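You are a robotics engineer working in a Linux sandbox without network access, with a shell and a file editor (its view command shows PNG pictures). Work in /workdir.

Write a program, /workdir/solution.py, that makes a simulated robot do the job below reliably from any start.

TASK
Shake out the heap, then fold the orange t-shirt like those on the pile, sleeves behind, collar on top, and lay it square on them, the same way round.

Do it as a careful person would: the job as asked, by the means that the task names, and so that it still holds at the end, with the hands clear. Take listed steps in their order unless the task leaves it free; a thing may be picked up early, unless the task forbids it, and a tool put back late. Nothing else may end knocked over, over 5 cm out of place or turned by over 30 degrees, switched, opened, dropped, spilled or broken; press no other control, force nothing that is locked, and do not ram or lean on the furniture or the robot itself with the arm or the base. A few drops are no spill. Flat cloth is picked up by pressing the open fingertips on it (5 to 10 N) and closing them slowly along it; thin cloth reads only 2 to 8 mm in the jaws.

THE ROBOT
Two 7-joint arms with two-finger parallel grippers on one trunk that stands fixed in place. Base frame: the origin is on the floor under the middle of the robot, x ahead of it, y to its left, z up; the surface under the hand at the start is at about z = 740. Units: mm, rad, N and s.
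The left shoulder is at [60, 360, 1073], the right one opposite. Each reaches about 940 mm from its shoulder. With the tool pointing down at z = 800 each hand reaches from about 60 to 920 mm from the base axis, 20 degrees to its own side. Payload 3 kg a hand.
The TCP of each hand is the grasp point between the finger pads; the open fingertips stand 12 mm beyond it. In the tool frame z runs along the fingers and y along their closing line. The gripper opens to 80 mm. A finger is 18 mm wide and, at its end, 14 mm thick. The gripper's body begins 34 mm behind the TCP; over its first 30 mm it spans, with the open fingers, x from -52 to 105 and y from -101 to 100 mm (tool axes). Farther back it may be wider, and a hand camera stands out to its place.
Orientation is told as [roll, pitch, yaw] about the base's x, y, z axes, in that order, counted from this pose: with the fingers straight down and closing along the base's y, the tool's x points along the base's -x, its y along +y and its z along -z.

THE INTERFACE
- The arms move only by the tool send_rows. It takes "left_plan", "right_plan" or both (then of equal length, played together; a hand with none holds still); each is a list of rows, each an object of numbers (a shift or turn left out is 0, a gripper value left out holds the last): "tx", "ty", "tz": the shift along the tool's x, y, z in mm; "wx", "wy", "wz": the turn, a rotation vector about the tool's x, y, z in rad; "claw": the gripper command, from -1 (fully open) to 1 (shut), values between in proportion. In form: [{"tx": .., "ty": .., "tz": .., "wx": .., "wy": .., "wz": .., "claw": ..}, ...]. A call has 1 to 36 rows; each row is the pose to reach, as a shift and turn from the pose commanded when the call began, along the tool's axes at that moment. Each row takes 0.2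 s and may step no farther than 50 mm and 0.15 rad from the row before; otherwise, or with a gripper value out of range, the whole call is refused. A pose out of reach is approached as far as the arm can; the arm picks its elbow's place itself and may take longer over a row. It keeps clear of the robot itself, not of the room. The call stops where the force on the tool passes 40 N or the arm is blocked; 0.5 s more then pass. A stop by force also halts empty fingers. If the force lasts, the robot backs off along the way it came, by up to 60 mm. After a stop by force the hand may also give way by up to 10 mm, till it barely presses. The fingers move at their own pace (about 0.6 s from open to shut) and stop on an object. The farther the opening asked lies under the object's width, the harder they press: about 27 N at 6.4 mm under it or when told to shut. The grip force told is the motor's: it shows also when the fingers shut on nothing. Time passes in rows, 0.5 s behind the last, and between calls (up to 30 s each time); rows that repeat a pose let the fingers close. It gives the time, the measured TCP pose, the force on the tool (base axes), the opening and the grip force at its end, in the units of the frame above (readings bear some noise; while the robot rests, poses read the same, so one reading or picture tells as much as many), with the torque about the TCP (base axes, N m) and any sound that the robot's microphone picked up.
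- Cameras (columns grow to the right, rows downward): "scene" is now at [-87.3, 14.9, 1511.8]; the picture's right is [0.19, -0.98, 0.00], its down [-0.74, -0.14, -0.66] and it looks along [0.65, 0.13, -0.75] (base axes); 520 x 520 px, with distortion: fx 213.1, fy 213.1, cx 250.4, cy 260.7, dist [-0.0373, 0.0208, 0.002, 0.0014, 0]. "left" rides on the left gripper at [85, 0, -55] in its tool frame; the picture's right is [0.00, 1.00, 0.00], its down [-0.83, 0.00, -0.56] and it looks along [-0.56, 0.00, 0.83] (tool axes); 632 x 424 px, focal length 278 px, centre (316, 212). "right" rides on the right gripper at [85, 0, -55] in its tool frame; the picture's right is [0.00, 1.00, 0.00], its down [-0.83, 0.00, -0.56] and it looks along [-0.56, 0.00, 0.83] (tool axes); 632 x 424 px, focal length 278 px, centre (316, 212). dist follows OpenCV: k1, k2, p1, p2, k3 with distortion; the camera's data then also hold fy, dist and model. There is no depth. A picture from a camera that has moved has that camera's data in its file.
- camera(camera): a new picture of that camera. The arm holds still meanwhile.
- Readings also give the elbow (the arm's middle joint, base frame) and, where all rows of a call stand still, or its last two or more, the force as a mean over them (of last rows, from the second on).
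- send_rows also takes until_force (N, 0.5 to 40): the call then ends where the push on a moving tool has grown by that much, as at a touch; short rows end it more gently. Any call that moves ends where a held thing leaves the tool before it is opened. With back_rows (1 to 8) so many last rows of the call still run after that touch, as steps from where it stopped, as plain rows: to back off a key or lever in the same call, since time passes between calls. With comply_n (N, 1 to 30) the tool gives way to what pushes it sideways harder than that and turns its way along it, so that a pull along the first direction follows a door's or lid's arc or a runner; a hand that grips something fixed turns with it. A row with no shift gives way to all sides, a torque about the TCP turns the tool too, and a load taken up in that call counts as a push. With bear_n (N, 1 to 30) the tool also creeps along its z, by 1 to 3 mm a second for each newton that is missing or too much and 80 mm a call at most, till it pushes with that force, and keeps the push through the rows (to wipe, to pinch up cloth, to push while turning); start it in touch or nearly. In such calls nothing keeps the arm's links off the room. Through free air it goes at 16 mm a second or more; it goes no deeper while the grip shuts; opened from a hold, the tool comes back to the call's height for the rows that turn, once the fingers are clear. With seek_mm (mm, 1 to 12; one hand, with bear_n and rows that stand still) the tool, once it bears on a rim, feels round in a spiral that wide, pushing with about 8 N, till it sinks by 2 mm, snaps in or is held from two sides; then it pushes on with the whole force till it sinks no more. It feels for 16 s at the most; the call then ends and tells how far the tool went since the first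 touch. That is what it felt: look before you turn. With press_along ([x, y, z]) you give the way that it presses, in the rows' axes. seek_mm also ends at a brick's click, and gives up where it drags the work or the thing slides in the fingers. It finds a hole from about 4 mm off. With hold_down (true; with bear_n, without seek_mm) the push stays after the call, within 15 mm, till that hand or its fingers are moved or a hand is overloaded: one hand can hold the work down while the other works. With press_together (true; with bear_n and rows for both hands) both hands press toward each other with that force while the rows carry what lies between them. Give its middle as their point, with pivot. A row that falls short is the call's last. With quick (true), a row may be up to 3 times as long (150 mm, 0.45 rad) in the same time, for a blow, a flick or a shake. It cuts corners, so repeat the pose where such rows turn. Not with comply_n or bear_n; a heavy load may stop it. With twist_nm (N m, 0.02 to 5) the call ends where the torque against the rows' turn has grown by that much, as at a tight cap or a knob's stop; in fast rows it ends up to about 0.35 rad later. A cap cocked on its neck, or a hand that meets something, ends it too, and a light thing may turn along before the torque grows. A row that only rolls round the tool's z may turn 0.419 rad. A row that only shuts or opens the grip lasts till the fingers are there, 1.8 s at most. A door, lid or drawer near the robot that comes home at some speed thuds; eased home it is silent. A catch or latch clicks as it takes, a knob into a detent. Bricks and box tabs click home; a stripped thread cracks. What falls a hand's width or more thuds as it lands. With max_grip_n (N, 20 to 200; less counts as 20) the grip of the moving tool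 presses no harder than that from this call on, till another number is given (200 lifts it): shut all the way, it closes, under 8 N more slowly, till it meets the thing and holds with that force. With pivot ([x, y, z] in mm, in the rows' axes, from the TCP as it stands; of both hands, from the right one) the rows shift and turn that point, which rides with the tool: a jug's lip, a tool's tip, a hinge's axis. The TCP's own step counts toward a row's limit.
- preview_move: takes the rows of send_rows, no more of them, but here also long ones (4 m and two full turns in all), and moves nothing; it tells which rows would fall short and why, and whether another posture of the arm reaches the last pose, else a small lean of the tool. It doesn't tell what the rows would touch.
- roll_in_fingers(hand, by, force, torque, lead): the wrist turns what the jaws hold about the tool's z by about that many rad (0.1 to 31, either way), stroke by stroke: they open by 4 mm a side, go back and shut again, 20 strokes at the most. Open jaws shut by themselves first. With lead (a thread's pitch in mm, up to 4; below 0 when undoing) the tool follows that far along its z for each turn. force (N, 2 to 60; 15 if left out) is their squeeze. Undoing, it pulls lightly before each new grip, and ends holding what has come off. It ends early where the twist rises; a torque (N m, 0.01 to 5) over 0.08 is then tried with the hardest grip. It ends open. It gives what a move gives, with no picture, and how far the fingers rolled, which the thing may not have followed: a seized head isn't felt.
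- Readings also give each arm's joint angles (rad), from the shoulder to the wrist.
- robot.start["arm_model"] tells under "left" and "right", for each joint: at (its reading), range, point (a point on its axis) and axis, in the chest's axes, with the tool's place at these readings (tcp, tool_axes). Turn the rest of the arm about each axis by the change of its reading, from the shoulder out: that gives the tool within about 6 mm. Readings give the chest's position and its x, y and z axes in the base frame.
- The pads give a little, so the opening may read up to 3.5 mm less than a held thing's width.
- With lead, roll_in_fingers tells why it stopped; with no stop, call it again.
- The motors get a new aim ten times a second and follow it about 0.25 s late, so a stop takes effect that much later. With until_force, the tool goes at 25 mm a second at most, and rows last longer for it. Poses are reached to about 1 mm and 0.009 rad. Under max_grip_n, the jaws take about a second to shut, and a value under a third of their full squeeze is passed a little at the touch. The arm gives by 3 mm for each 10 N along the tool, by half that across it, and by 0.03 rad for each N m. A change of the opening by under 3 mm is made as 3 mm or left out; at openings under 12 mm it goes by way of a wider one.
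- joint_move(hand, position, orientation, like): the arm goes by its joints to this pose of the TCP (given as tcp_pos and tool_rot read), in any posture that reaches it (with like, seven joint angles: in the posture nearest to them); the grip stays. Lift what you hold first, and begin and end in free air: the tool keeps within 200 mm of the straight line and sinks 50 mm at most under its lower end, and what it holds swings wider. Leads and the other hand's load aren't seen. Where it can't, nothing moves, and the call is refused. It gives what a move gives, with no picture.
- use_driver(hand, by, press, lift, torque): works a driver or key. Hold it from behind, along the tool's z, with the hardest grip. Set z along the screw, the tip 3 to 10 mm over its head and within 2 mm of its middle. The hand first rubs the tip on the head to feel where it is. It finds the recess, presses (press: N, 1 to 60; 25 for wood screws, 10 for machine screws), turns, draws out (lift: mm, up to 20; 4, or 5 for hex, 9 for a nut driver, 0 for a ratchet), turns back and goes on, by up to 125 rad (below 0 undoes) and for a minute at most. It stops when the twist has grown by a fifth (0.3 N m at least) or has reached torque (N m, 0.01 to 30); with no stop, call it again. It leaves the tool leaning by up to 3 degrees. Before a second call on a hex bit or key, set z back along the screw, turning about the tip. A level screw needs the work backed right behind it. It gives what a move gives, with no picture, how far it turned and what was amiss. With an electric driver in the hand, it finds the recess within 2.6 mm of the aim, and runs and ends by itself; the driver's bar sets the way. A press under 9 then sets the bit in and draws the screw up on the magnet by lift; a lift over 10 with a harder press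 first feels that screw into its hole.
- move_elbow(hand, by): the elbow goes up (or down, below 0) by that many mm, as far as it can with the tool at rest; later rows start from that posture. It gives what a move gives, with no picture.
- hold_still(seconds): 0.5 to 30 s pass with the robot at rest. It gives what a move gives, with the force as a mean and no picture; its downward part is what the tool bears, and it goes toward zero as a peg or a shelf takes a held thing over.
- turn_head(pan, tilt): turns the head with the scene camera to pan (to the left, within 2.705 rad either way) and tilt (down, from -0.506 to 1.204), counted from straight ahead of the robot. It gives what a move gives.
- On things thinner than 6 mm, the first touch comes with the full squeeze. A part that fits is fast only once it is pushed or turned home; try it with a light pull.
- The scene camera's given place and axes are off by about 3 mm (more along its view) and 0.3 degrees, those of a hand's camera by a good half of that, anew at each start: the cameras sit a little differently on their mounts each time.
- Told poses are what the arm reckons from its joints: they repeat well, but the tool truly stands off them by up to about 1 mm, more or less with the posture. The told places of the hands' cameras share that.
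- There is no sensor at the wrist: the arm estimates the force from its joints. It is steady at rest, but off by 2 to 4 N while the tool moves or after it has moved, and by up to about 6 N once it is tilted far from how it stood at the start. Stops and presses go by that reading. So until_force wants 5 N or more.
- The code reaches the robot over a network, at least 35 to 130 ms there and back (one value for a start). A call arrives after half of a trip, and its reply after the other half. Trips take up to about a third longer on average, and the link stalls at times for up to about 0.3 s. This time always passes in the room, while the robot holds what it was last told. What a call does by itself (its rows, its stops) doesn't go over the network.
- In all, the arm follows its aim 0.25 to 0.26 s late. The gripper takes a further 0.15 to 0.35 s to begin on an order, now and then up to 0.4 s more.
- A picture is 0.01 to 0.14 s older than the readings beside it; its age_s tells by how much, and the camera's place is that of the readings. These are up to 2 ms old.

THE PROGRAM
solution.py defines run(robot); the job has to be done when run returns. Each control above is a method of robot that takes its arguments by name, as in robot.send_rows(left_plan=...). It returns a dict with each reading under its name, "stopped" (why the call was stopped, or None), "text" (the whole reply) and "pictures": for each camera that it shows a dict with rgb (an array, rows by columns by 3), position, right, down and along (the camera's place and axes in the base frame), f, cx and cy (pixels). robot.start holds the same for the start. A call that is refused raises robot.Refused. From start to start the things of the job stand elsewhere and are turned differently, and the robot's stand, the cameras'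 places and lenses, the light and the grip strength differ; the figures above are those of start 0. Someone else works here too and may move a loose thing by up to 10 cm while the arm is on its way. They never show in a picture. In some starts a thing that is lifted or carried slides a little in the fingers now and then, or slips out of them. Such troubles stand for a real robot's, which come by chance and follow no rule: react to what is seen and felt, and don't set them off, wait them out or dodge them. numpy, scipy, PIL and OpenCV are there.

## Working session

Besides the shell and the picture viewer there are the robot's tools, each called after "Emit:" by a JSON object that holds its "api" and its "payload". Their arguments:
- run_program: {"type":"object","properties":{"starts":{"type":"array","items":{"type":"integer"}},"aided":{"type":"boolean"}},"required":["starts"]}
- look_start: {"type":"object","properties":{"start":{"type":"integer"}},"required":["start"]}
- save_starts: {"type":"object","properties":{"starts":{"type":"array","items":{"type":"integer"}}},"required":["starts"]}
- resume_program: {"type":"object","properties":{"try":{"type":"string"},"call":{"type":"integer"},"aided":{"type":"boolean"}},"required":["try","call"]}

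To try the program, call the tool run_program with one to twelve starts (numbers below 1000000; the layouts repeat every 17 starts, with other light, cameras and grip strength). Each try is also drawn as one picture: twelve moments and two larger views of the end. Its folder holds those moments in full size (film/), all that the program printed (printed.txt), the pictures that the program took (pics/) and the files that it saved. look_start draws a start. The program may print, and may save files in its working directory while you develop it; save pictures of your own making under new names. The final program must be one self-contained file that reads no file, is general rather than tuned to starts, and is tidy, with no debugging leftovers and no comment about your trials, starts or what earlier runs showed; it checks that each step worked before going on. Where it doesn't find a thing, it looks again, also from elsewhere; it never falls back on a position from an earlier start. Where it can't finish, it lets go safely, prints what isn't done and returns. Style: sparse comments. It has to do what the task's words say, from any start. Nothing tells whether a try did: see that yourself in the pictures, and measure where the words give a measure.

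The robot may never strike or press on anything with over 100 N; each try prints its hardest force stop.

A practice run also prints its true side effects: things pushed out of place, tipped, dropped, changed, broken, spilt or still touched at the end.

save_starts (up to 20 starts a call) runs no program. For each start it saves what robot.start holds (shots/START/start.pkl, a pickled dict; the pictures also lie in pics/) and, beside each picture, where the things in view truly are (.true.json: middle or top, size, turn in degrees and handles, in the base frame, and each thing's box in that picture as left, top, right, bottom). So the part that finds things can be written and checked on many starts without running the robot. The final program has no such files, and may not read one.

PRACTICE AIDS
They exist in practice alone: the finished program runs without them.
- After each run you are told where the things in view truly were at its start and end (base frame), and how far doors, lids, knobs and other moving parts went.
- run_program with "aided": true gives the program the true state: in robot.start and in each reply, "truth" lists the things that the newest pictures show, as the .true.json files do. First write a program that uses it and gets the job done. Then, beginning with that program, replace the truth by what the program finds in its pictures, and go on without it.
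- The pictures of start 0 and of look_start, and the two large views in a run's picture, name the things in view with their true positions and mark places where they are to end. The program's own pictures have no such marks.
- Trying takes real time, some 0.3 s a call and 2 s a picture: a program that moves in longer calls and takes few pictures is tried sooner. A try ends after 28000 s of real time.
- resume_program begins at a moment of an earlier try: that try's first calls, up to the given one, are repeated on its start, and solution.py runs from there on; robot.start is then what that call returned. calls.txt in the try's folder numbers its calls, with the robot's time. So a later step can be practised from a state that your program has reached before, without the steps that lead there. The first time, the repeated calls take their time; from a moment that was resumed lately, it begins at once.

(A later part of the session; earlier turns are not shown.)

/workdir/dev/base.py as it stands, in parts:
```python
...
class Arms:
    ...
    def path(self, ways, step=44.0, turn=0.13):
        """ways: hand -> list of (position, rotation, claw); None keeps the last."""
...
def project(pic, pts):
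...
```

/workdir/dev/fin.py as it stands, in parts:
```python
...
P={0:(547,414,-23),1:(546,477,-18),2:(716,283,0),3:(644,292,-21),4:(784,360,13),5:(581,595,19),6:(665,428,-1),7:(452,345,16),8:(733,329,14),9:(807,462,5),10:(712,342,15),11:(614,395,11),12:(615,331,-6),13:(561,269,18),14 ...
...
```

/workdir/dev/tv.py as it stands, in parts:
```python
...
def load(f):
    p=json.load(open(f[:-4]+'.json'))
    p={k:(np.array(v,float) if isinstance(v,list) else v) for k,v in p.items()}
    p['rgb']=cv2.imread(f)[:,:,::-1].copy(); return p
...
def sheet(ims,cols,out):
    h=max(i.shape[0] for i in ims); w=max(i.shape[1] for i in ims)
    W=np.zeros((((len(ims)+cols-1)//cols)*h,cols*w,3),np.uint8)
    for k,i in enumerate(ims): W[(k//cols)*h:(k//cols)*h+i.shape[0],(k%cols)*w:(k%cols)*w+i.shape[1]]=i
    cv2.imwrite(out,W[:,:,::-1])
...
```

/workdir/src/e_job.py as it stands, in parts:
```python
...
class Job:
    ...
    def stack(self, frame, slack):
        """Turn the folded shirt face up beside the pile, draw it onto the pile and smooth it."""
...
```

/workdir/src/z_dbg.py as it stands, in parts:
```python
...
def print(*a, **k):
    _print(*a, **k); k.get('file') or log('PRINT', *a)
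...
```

```bash
cd /workdir; cmp final.py solution.py && echo same; ls -d runs/053_*; timeout 200 python3 dev/stk.py v/out.png 6 runs/053_*; timeout 200 python3 dev/fin.py v/out2.png 6 $(for r in runs/053_*; do echo $r:-1; done); cat dev/fin.py | head -80
```

```text
same
runs/053_start1015
runs/053_start1016
runs/053_start1017
runs/053_start1018
runs/053_start1019
runs/053_start1020
runs/053_start1021
runs/053_start1022
runs/053_start1023
runs/053_start1024
runs/053_start1025
runs/053_start1026
053_start1015 12 194 left   8 right  -6 front   9 back -11 motif (array([-6.,  4.]), np.float64(0.07))
053_start1016 13 195 left  -4 right  11 front   1 back  -6 motif (array([-25.,  11.]), np.float64(0.24))
053_start1017 14 190 left   4 right  -2 front  -2 back  -6 motif (array([-20., -10.]), np.float64(-0.01))
053_start1018 15 200 left   4 right  25 front   3 back   2 motif (array([ -4., -14.]), np.float64(0.01))
053_start1019 16 192 left  10 right  -4 front   3 back  -2 motif (array([-15.,  -1.]), np.float64(-0.01))
053_start1020 0 191 left   5 right  -3 front   7 back   1 motif (array([-17.,   2.]), np.float64(0.1))
053_start1021 1 193 left   8 right   2 front   8 back   3 motif (array([-11., -10.]), np.float64(0.01))
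053_start1022 2 198 left  -2 right   6 front  10 back  -2 motif (array([-14.,   4.]), np.float64(0.19))
053_start1023 3 199 left  -0 right  -2 front  10 back  -6 motif (array([-14.,   3.]), np.float64(0.18))
053_start1024 4 196 left   6 right   4 front   6 back  -0 motif (array([ 5., -3.]), np.float64(0.09))
053_start1025 5 192 left  -7 right  26 front  -4 back  -5 motif (array([-21.,  -6.]), np.float64(0.06))
053_start1026 6 202 left   1 right  10 front   7 back   1 motif (array([ 0., -5.]), np.float64(0.05))
# fin.py out runs... : last picture of the pile from above in the pile's frame, with the pile's true outline
import sys,re,glob,numpy as np,cv2
sys.path.insert(0,'/workdir/dev')
from tv import load,sheet
from base import project
P={0:(547,414,-23),1:(546,477,-18),2:(716,283,0),3:(644,292,-21),4:(784,360,13),5:(581,595,19),6:(665,428,-1),7:(452,345,16),8:(733,329,14),9:(807,462,5),10:(712,342,15),11:(614,395,11),12:(615,331,-6),13:(561,269,18),14:(669,507,0),15:(804,327,-17),16:(649,344,-32)}
def pic(f,lay,z=795,s=1.15,h=170):
    x,y,a=P[lay%17]; a=np.radians(a); p=load(f)
    U,V=np.meshgrid(np.arange(h,-h,-1/s),np.arange(h*.85,-h*.85,-1/s),indexing='ij')
    W=np.stack([x+U*np.cos(a)-V*np.sin(a),y+U*np.sin(a)+V*np.cos(a),np.full_like(U,z)],-1)
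    uv=project(p,W).astype(np.float32)
    im=cv2.remap(p['rgb'],uv[...,0],uv[...,1],cv2.INTER_CUBIC)
    im=np.ascontiguousarray(np.clip(im*(150/np.percentile(im,75)),0,255).astype(np.uint8))
    q=lambda u,v:(int((h*.85-v)*s),int((h-u)*s))
    cv2.rectangle(im,q(114.5,94.5),q(-114.5,-94.5),(0,255,0),1)
    cv2.putText(im,f.split('/')[-3]+' '+f.split('/')[-1][:3],(4,12),0,0.4,(255,255,255))
    return im
if __name__=='__main__':
    ims=[]
    for r in sys.argv[3:]:
        r,_,k=r.partition(':')
        lay=int(r.rstrip('/').split('start')[-1]); fs=sorted(glob.glob(r+'/pics/*left.png'))
        for i in (k or '-1').split(','): ims.append(pic(fs[int(i)],lay))
    sheet(ims,int(sys.argv[2]),sys.argv[1])
```

View /workdir/v/out2.png

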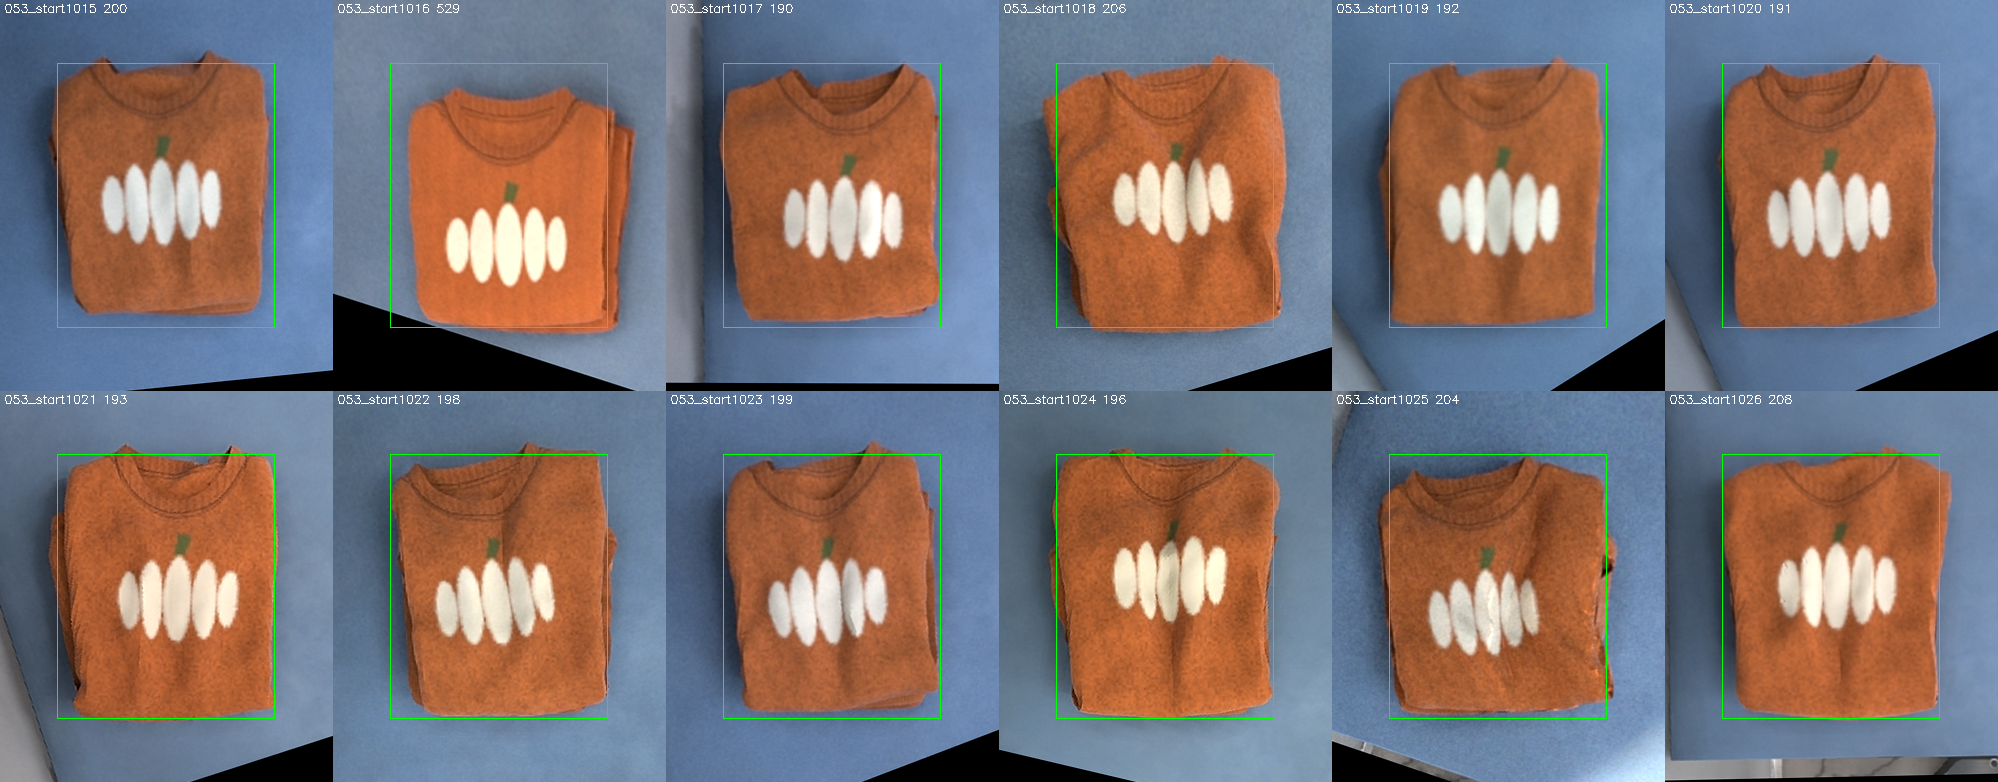

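```bash
cd /workdir; ls runs/053_start1025 runs/053_start1025/film; tail -40 runs/053_start1025/printed.txt; ls runs/053_start1025/pics | tail -20; echo; tail -30 runs/053_start1018/printed.txt; echo; cat runs/053_start1016/printed.txt | tail -30
```

```text
runs/053_start1025:
calls.txt
film
film.png
pics
printed.txt
solution.py

runs/053_start1025/film:
00_0s.png
01_19s.png
02_49s.png
03_76s.png
04_112s.png
05_136s.png
06_151s.png
07_177s.png
08_208s.png
09_245s.png
10_293s.png
11_337s.png
done
153_left.json
153_left.png
155_left.json
155_left.png
156_scene.json
156_scene.png
159_scene.json
159_scene.png
192_left.json
192_left.png
193_scene.json
193_scene.png
198_left.json
198_left.png
199_scene.json
199_scene.png
204_left.json
204_left.png
205_scene.json
205_scene.png

done

setback: the shirt is crumpled
setback: the folded shirt is not of the pile's size
not done: laying the shirt square on the pile
```

View /workdir/runs/053_start1025/film.png

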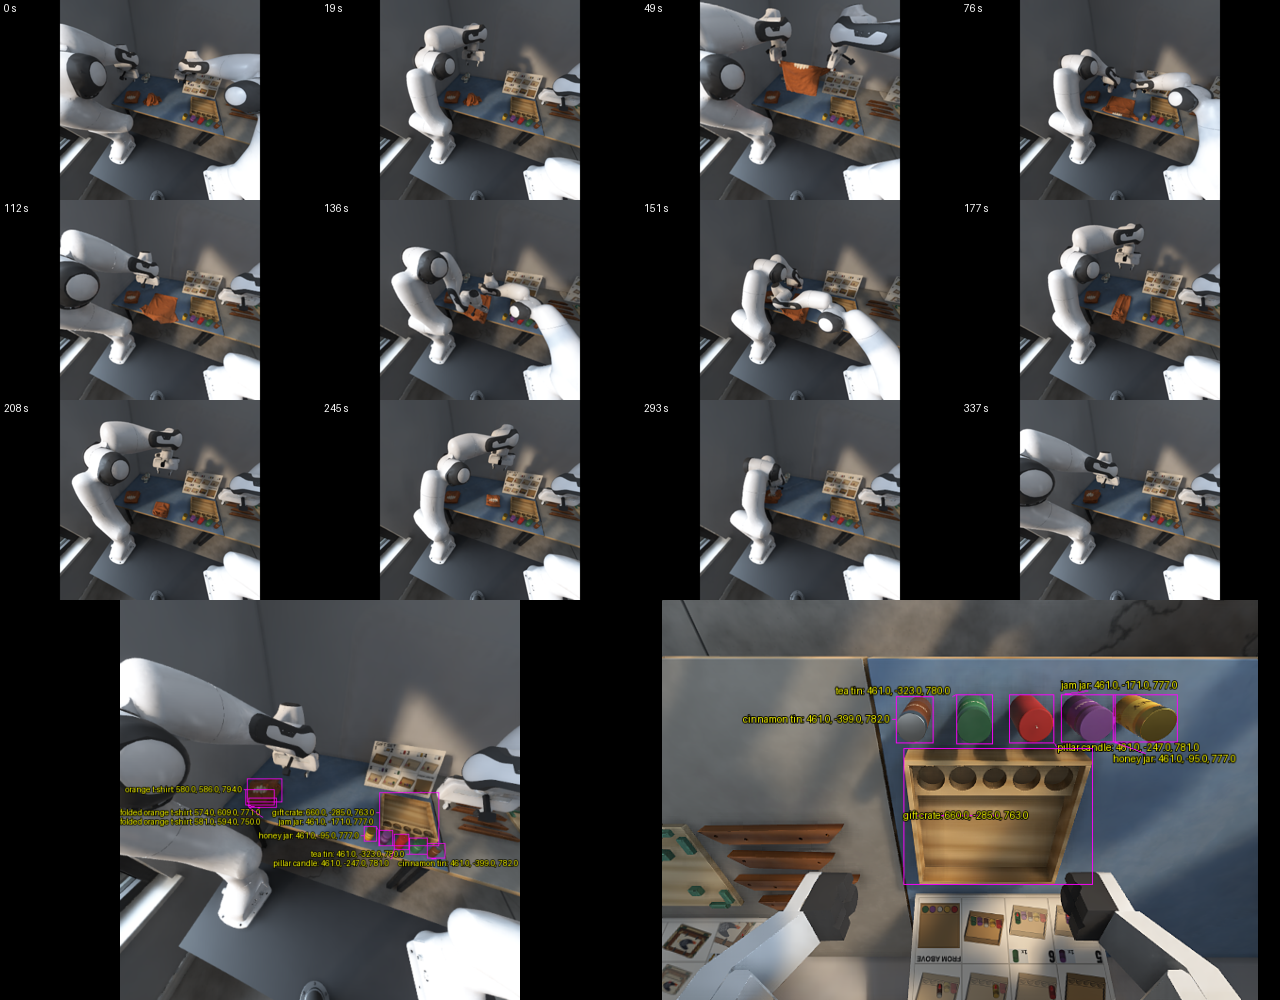

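View /workdir/runs/053_start1018/film.png

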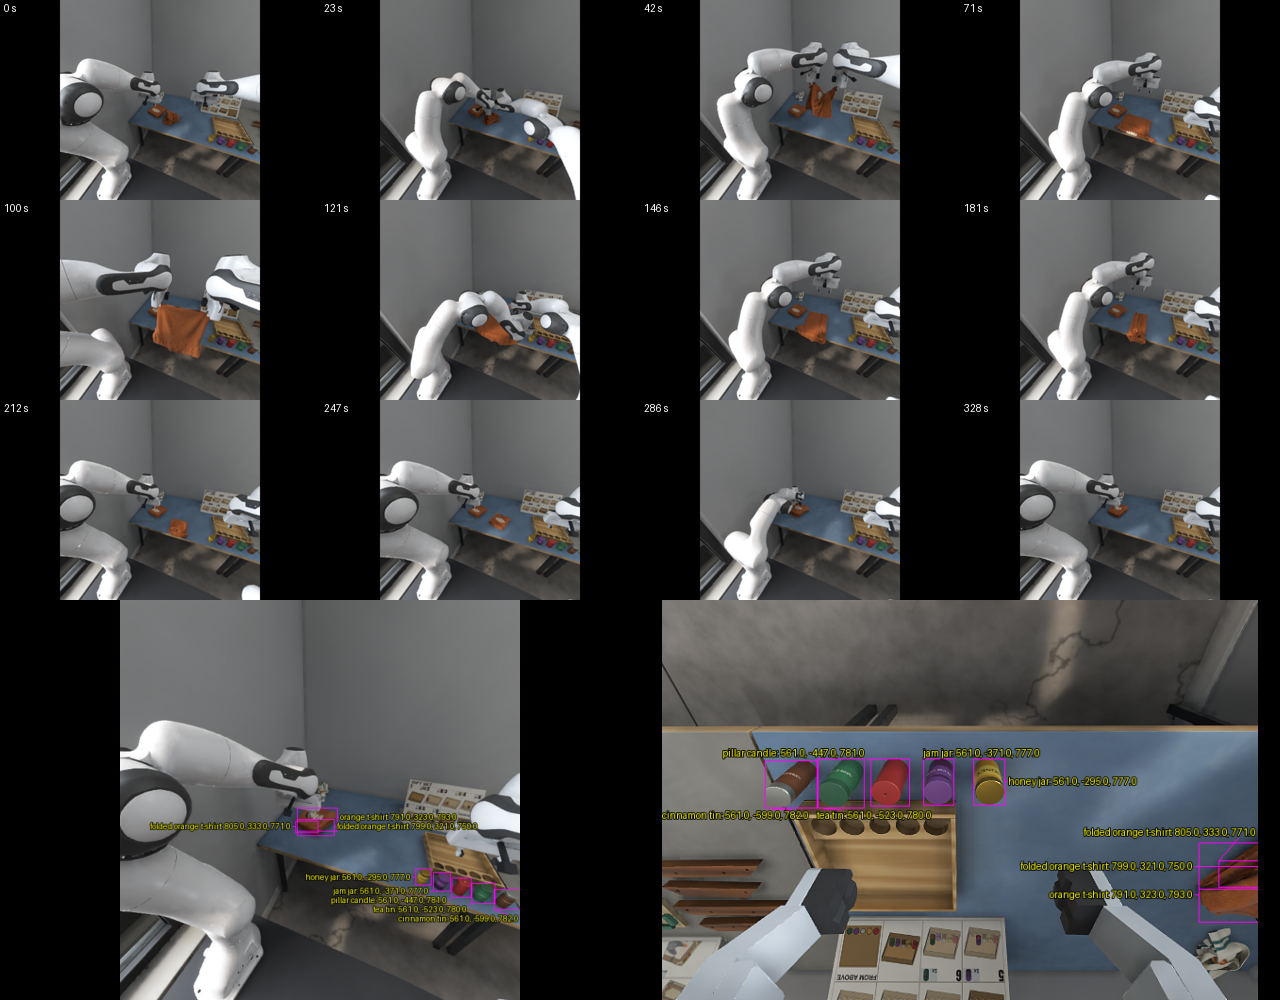

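```bash
cd /workdir; cat dev/stk.py; cat > dev/end.py <<'E'
import sys,glob,numpy as np,cv2
sys.path.insert(0,'/workdir/dev')
from tv import load,sheet
from base import project
from fin import P
END={1025:(574,609,22),1018:(805,333,-17)}
ims=[]
for r in sorted(glob.glob('runs/053_*')):
    st=int(r.split('start')[-1])
    if st==1016: continue
    x,y,a=END.get(st,P[st%17]); a=np.radians(a)
    p=load(sorted(glob.glob(r+'/pics/*left.png'))[-1]); s=2;h=170
    U,V=np.meshgrid(np.arange(h,-h,-1/s),np.arange(h*.85,-h*.85,-1/s),indexing='ij')
    out=[]
    for z in (785,795):
        W=np.stack([x+U*np.cos(a)-V*np.sin(a),y+U*np.sin(a)+V*np.cos(a),np.full_like(U,z)],-1)
        uv=project(p,W).astype(np.float32)
        im=cv2.remap(p['rgb'],uv[...,0],uv[...,1],cv2.INTER_CUBIC)
        f=im.astype(float); m=((f[...,0]>1.35*f[...,2])&(f[...,0]>1.2*f[...,1])&(f[...,0]>25)).astype(np.uint8)
        m=cv2.morphologyEx(m,cv2.MORPH_OPEN,np.ones((5,5)))
        c=max(cv2.findContours(m,0,1)[0],key=cv2.contourArea); m[:]=0; cv2.drawContours(m,[c],-1,1,-1); m=m>0
        u,v=U[m],V[m]
        out.append('z%d L%4.0f R%4.0f F%4.0f B%4.0f size %3.0fx%3.0f'%(z,v.max()-94.5,-v.min()-94.5,u.max()-114.5,-u.min()-114.5,np.ptp(v),np.ptp(u)))
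    print(st,' | '.join(out))
    if st in (1018,1025,1022,1024):
        im=np.ascontiguousarray(np.clip(im*(150/np.percentile(im,75)),0,255).astype(np.uint8))
        q=lambda u,v:(int((h*.85-v)*s),int((h-u)*s))
        cv2.rectangle(im,q(114.5,94.5),q(-114.5,-94.5),(0,255,0),1)
        cv2.rectangle(im,q(129.5,109.5),q(-129.5,-109.5),(255,255,0),1)
        cv2.putText(im,str(st),(4,16),0,0.6,(255,255,255)); ims.append(im)
sheet(ims,2,'v/out3.png')
E
python3 dev/end.py
```

```text
# for each stacking of an unaided run: packet before the draw, and on the pile
import sys,re,glob,math,numpy as np,cv2
sys.path.insert(0,'/workdir/dev'); sys.path.insert(0,'/workdir')
from tv import load,sheet
import fin, final as F
ims=[]
for run in sys.argv[3:]:
    lay=int(run.split('start')[-1])%17; x,y,a=fin.P[lay]; pile=F.Frame(np.array([x,y],float),np.radians(a))
    fs=sorted(glob.glob(run+'/pics/*left.png'))[1:]
    calls=[l.split() for l in open(run+'/calls.txt')]
    for k,f in enumerate(fs):
        p=load(f)
        if abs(p['position'][2]-1140)>3: continue
        prev=int(fs[k-1].split('/')[-1].split('_')[0]); n=int(f.split('/')[-1].split('_')[0])
        if n-prev<25 or np.linalg.norm(p['position'][:2]-pile.origin)>190 or load(fs[k-1])['position'][2]<1200 or load(fs[k-2])['position'][2]>1150 and load(fs[k-3])['position'][2]>1150: continue
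        view=F.View(p,792); blob=next((b for b in F.blobs(F.morph(view.filled,cv2.MORPH_OPEN,4),15000) if F.sample(b,pile.origin)),None)
        P=pile.local(F.GRID[blob]); r=(P[:,1].max()-94.5,-P[:,1].min()-94.5,P[:,0].max()-114.5,-P[:,0].min()-114.5)
        m=F.nearest(F.View(p,806).motifs(),pile.origin,90)
        print(run[5:],lay,n,'left %3.0f right %3.0f front %3.0f back %3.0f'%r,'motif',m and (np.round(pile.local(m.origin)),round(F.wrap(m.angle-pile.angle,math.pi),2)))
        ims.append(fin.pic(f,lay))
sheet(ims,int(sys.argv[2]),sys.argv[1])
1015 z785 L  10 R  -4 F  14 B  -9 size 196x234 | z795 L   8 R  -6 F  10 B -12 size 190x227
1017 z785 L   8 R   0 F   3 B  -3 size 197x229 | z795 L   4 R  -2 F  -1 B  -6 size 191x222
1018 z785 L  10 R  18 F  14 B   4 size 216x247 | z795 L   6 R  16 F   8 B   4 size 211x240
1019 z785 L  12 R  -2 F   8 B   0 size 199x238 | z795 L   9 R  -5 F   4 B  -3 size 193x230
1020 z785 L   7 R  -2 F  11 B   3 size 194x243 | z795 L   4 R  -4 F   7 B   0 size 189x236
1021 z785 L  10 R   4 F  12 B   6 size 204x246 | z795 L   8 R   2 F   8 B   2 size 198x240
1022 z785 L   2 R  10 F  15 B  -0 size 200x244 | z795 L  -1 R   7 F  10 B  -2 size 195x236
1023 z785 L   1 R  -0 F  15 B  -4 size 190x240 | z795 L  -2 R  -3 F  10 B  -6 size 184x233
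1024 z785 L   9 R   8 F  11 B   0 size 206x240 | z795 L   6 R   4 F   6 B  -0 size 200x234
1025 z785 L  -6 R  28 F   2 B  -4 size 210x228 | z795 L  -9 R  24 F  -2 B  -6 size 204x221
1026 z785 L   4 R  12 F  10 B   4 size 204x243 | z795 L   0 R   8 F   6 B   0 size 198x236
```

View /workdir/v/out3.png

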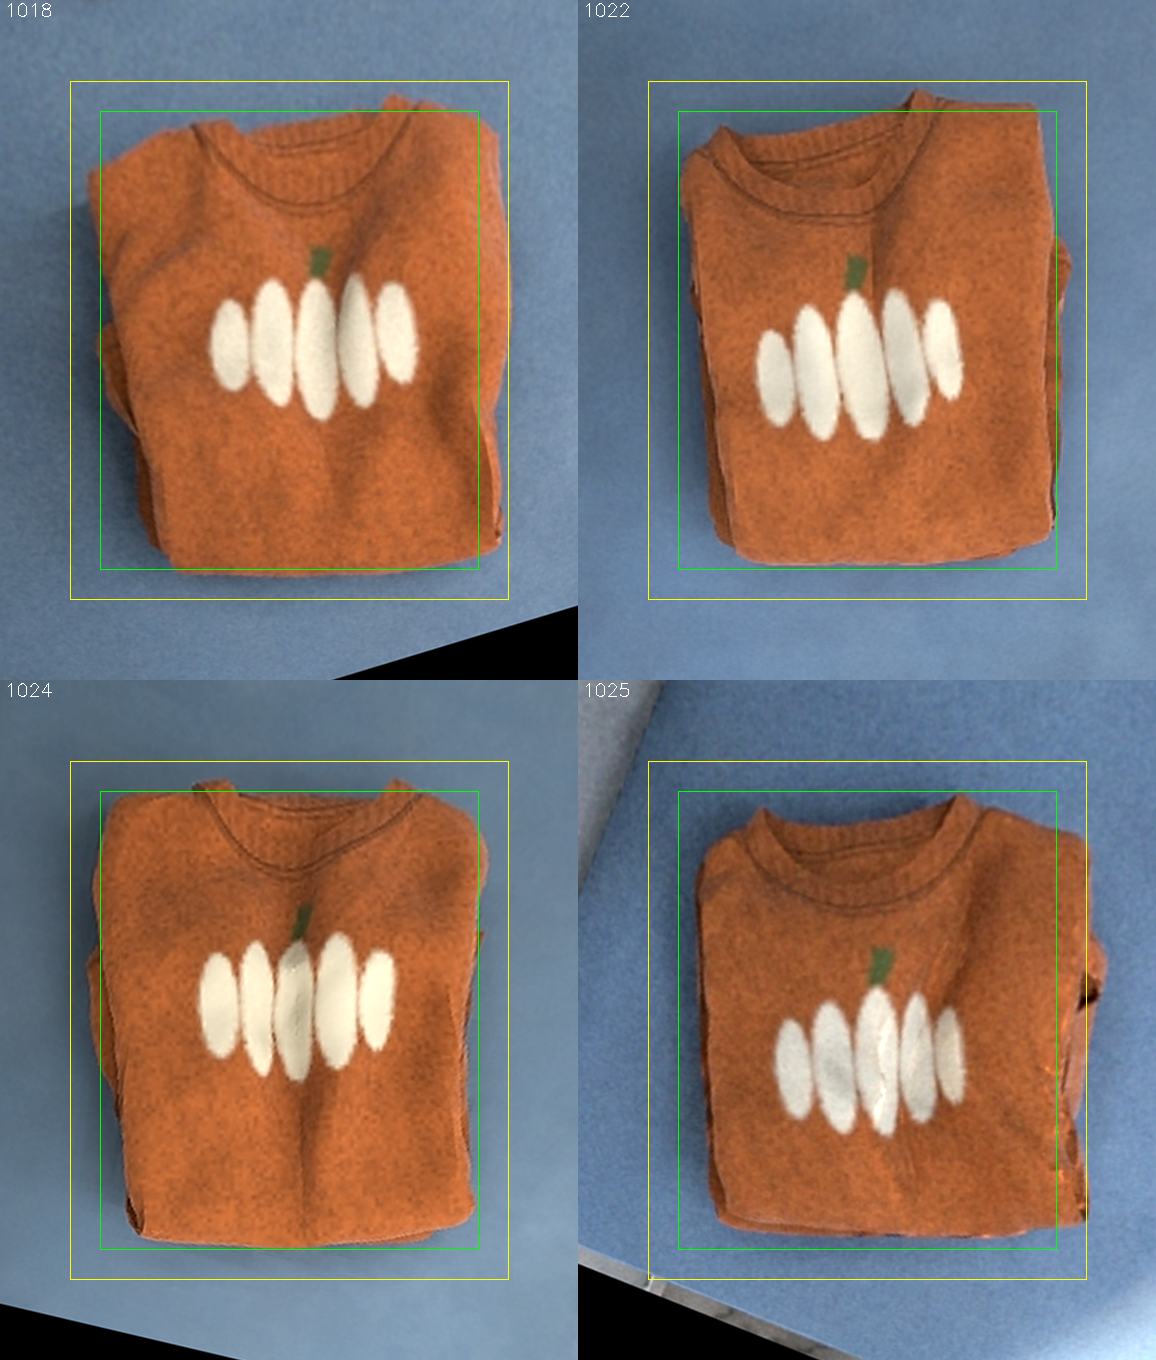

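```bash
cd /workdir; nproc; for b in $(ls runs | cut -c1-3 | sort -u | tail -16); do n=$(ls -d runs/${b}_* | wc -l); t0=$(stat -c %Y runs/${b}_*/solution.py | sort -n | head -1); t1=$(stat -c %Y runs/${b}_*/printed.txt | sort -n | tail -1); c=$(for r in runs/${b}_*; do wc -l < $r/calls.txt; done | tr '\n' ' '); echo $b n=$n $(date -d @$t0 +%H:%M) $(date -d @$t1 +%H:%M) calls $c; done; for r in runs/053_*; do echo $r $(stat -c %y $r/solution.py $r/printed.txt $r/film/00_0s.png $(ls $r/pics/*png | head -1) $(ls $r/pics/*png | tail -1) | cut -c12-19); done
```

```text
2
038 n=1 01:52 02:04 calls 192
039 n=1 02:09 02:14 calls 157
040 n=1 02:20 02:20 calls 176
041 n=12 02:33 03:16 calls 158 160 160 208 162 199 200 243 157 244 190 212
042 n=12 03:25 04:07 calls 136 235 167 165 166 184 169 164 163 200 167 164
043 n=12 04:18 05:22 calls 342 354 362 168 331 331 169 167 377 172 341 167
044 n=12 05:40 06:13 calls 165 202 170 314 163 166 181 139 165 168 182 166
045 n=12 06:25 07:05 calls 162 164 168 159 166 170 165 203 190 159 166 163
046 n=1 07:10 07:25 calls 202
047 n=1 07:36 07:37 calls 186
048 n=12 07:46 08:21 calls 162 161 167 95 125 163 169 167 166 167 162 168
049 n=12 08:29 09:32 calls 167 170 162 174 169 441 161 168 163 169 157 164
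050 n=1 09:40 09:40 calls 102
051 n=12 09:57 12:00 calls 167 164 794 172 779 161 502 190 878 170 173 512
052 n=12 12:10 12:48 calls 166 174 169 146 171 173 163 164 167 179 189 173
053 n=12 12:51 14:21 calls 180 506 168 181 171 170 172 173 175 172 181 183
runs/053_start1015 12:52:00 13:29:28 00:00:00 00:00:00 00:00:00
runs/053_start1016 12:51:55 14:21:45 00:00:00 00:00:00 00:00:00
runs/053_start1017 12:51:57 13:26:38 00:00:00 00:00:00 00:00:00
runs/053_start1018 12:51:58 13:29:22 00:00:00 00:00:00 00:00:00
runs/053_start1019 12:51:34 13:30:16 00:00:00 00:00:00 00:00:00
runs/053_start1020 12:51:33 13:28:25 00:00:00 00:00:00 00:00:00
runs/053_start1021 12:51:33 13:29:05 00:00:00 00:00:00 00:00:00
runs/053_start1022 12:51:32 13:29:41 00:00:00 00:00:00 00:00:00
runs/053_start1023 12:51:34 13:31:15 00:00:00 00:00:00 00:00:00
runs/053_start1024 12:51:59 13:31:13 00:00:00 00:00:00 00:00:00
runs/053_start1025 12:51:59 13:30:21 00:00:00 00:00:00 00:00:00
runs/053_start1026 12:51:34 13:31:18 00:00:00 00:00:00 00:00:00
```

```bash
cd /workdir; grep -n "^def \|^class \|    def " solution.py | tail -60; sed -n '/def tuck/,$p' solution.py | head -230
```

```text
735:    def find_pile(self, views):
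758:    def measure_pile(self, view, near, top):
765:    def pile_has_moved(self, view):
770:    def outline(self, view):
774:    def shirt(self, z=TABLE + 4):
784:    def view_of_shirt(self, spot):
804:    def choose(self, options, hover, then=lambda grips: {}):
806:        def cost(pair):
821:    def rest(self):
829:    def pinch(self, grips, hover, opening, force=7.0, rows=6):
843:    def close_along(self, grips, opening, force, rows):
856:    def check_hold(self, hands):
861:    def carry(self, ways, **options):
865:    def succeeds(self, step):
875:    def release(self, hands, opening, sweeps=None):
883:    def withdraw(self):
892:    def let_go(self):
909:    def airing_places(self):
916:    def shake_out(self):
948:    def held_before(self, points):
951:    def on_table(self, frame, stations, margin):
955:    def lies_ready(self, shape, frame):
967:    def take_up(self, points, opening, hover):
973:        def holding(grips, frame, u, z, gap):
978:        def lifting(grips):
990:    def shake(self, both, air, gap, wanted):
1002:    def spread_by_tips(self, shape):
1009:    def spread_by_shoulders(self, shape):
1014:    def behind(self, shape, tips):
1018:    def promise(self, tips):
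1027:    def turn_over(self, shape, hem):
1036:    def spread_loosely(self, points):
1047:    def spread_by_hem(self, shape, hem):
1057:    def fetch(self, shape):
1067:    def fetch_from_pile(self):
1074:    def drag_out(self, hand, point, z):
1080:    def trail(self, hand):
1093:    def side_grips(self, shape, frame, side):
1095:        def grips(hand, u, v, pitch, twist):
1113:    def hem_grips(self, frame, depths, lanes):
1117:    def fold(self, options, crease, z, points, pull=0.0):
1122:        def askew(grip):
1125:        def target(grip):
1129:        def way(hand, grip):
1133:        def ways(grips):
1136:        def carry_over():
1147:    def hanging(self, frame):
1151:    def fold_sides(self, frame):
1176:    def fold_in_half(self, frame):
1196:    def stack(self, frame, slack):
1218:    def check_pile(self):
1223:    def folded(self, frame, pinches):
1237:    def print_on(self, picture, near, z):
1244:    def turn_face_up(self, frame):
1246:        def both(place, u, z):
1267:    def draw(self, shirt, attempt):
1293:    def press(self):
1303:    def on_pile(self, shirt, motif, area):
1315:    def tuck(self, cloth, side, attempt):
1331:def run(robot):
    def tuck(self, cloth, side, attempt):
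        """With the flank of the fingers, push in what stands out on that side of the pile; return whether that was done."""
        arms, pile = self.arms, self.room.pile
        beyond = side * cloth[:, 1] - pile.width / 2
        out = beyond.max()
        u = np.clip(cloth[beyond > out - 4, 0].mean(), -85, 85)
        way = [pose(pile.frame.at(u, side * (pile.width / 2 + 9 + gap)), pile.top + z, min(pile.frame.angle + QUARTER, 1.75))
               for gap, z in ((out + 7, 70), (out + 7, 11 - 0.4 * out), (5, 6), (4, 15), (-8 - 6 * attempt, 16), (4, 70))]
        if not 11 + 1.5 * attempt < out < 60 or underside(way[0])[:, 1].max() > self.room.wall + 8:
            return False
        arms.go({"left": [placed(way[0], pile.frame.at(u), pile.top + 130), way[0]]}, opening=20)
        arms.go({"left": way[1:]}, step=12)
        arms.go({"left": [placed(way[0], pile.frame.at(u), pile.top + 130)]})
        return True


def run(robot):
    job = Job(robot)
    try:
        job.do()
    except (Setback, Hopeless) as why:
        print("giving up:", why)
    try:
        job.let_go() if job.to_do else job.rest()
    except Setback as why:
        print("the hands could not be cleared:", why)
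    print(f"not done: {job.to_do}" if job.to_do else "done")
```

Emit:
{"api": "run_program", "payload": {"starts": [1027,1028]}}

```text
start 1027: the program ran to its end; ended at 291 s after 178 calls; force stops 0; side effects: none; picture: runs/054_start1027/film.png
truly, at the start (base frame, mm): orange t-shirt middle [475.0, 85.0, 772.0], its own corners (two of the hem, then the upper outer ends) [[397.0, 98.0, 741.0], [469.0, 90.0, 741.0], [502.0, -22.0, 741.0], [438.0, 172.0, 741.0]], the middle of its top edge [552.0, 45.0, 745.0], 20% lying open; folded orange t-shirt middle [452.0, 345.0, 771.0], turned -74.0 degrees; folded orange t-shirt middle [454.0, 341.0, 750.0], turned -76.0 degrees; honey jar middle [311.0, -345.0, 777.0], turned 0.0 degrees; jam jar middle [311.0, -421.0, 777.0], turned 0.0 degrees
truly, at the end (base frame, mm): orange t-shirt middle [447.0, 347.0, 793.0], its own corners (two of the hem, then the upper outer ends) [[508.0, 423.0, 787.0], [537.0, 331.0, 786.0], [479.0, 319.0, 796.0], [452.0, 388.0, 795.0]], the middle of its top edge [561.0, 376.0, 782.0], 28% lying open; folded orange t-shirt middle [452.0, 344.0, 771.0], turned -74.0 degrees; folded orange t-shirt middle [454.0, 341.0, 750.0], turned -76.0 degrees; honey jar middle [311.0, -345.0, 777.0], turned 0.0 degrees; jam jar middle [311.0, -421.0, 777.0], turned 0.0 degrees; pillar candle middle [311.0, -497.0, 781.0], turned 0.0 degrees; gift crate middle [510.0, -535.0, 763.0], turned -90.0 degrees; tea tin middle [311.0, -573.0, 780.0], turned 0.0 degrees; cinnamon tin middle [311.0, -649.0, 782.0], turned 0.0 degrees
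done

start 1028: the program ran to its end; ended at 316 s after 170 calls; force stops 0; side effects: none; picture: runs/054_start1028/film.png
truly, at the start (base frame, mm): orange t-shirt middle [618.0, 128.0, 772.0], its own corners (two of the hem, then the upper outer ends) [[547.0, 92.0, 741.0], [610.0, 128.0, 741.0], [703.0, 57.0, 741.0], [537.0, 176.0, 741.0]], the middle of its top edge [704.0, 141.0, 745.0], 20% lying open; folded orange t-shirt middle [733.0, 329.0, 771.0], turned -76.0 degrees; folded orange t-shirt middle [735.0, 327.0, 750.0], turned -78.0 degrees; honey jar middle [511.0, -295.0, 777.0], turned 0.0 degrees; jam jar middle [511.0, -371.0, 777.0], turned 0.0 degrees
truly, at the end (base frame, mm): orange t-shirt middle [730.0, 329.0, 794.0], its own corners (two of the hem, then the upper outer ends) [[786.0, 388.0, 786.0], [817.0, 299.0, 786.0], [810.0, 315.0, 788.0], [763.0, 377.0, 794.0]], the middle of its top edge [840.0, 361.0, 783.0], 26% lying open; jam jar middle [511.0, -371.0, 777.0], turned 0.0 degrees; honey jar middle [511.0, -295.0, 777.0], turned 0.0 degrees; pillar candle middle [511.0, -447.0, 781.0], turned 0.0 degrees; tea tin middle [511.0, -523.0, 780.0], turned 0.0 degrees; folded orange t-shirt middle [733.0, 329.0, 771.0], turned -76.0 degrees; folded orange t-shirt middle [735.0, 327.0, 750.0], turned -78.0 degrees; cinnamon tin middle [511.0, -599.0, 782.0], turned 0.0 degrees; gift crate middle [710.0, -485.0, 763.0], turned -90.0 degrees
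done
```

```bash
cd /workdir; sed -i "s#runs/053_\*#runs/054_*#; s#if st in (1018,1025,1022,1024)#if True#" dev/end.py; python3 dev/end.py; cmp solution.py runs/054_start1027/solution.py && cmp solution.py runs/053_start1015/solution.py && echo unchanged
```

```text
1027 z785 L   8 R  -6 F  14 B  -2 size 192x241 | z795 L   6 R  -8 F  10 B  -5 size 187x234
1028 z785 L   4 R   8 F  10 B  -3 size 200x236 | z795 L   1 R   5 F   6 B  -5 size 195x230
unchanged
```

View /workdir/v/out3.png

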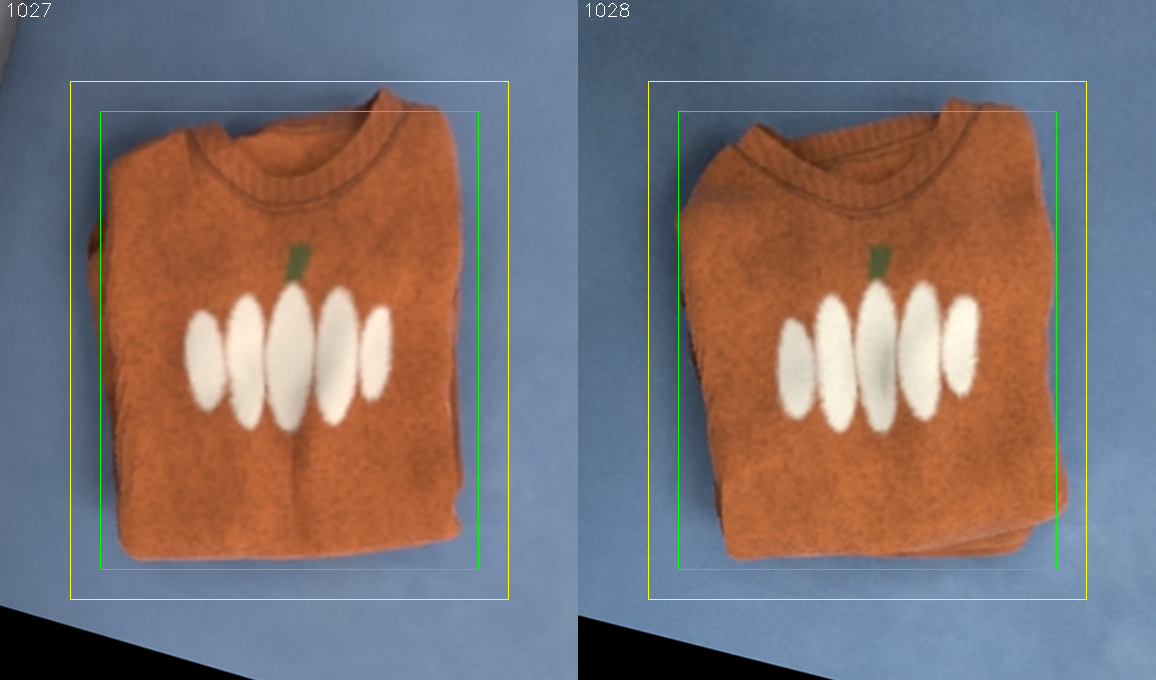

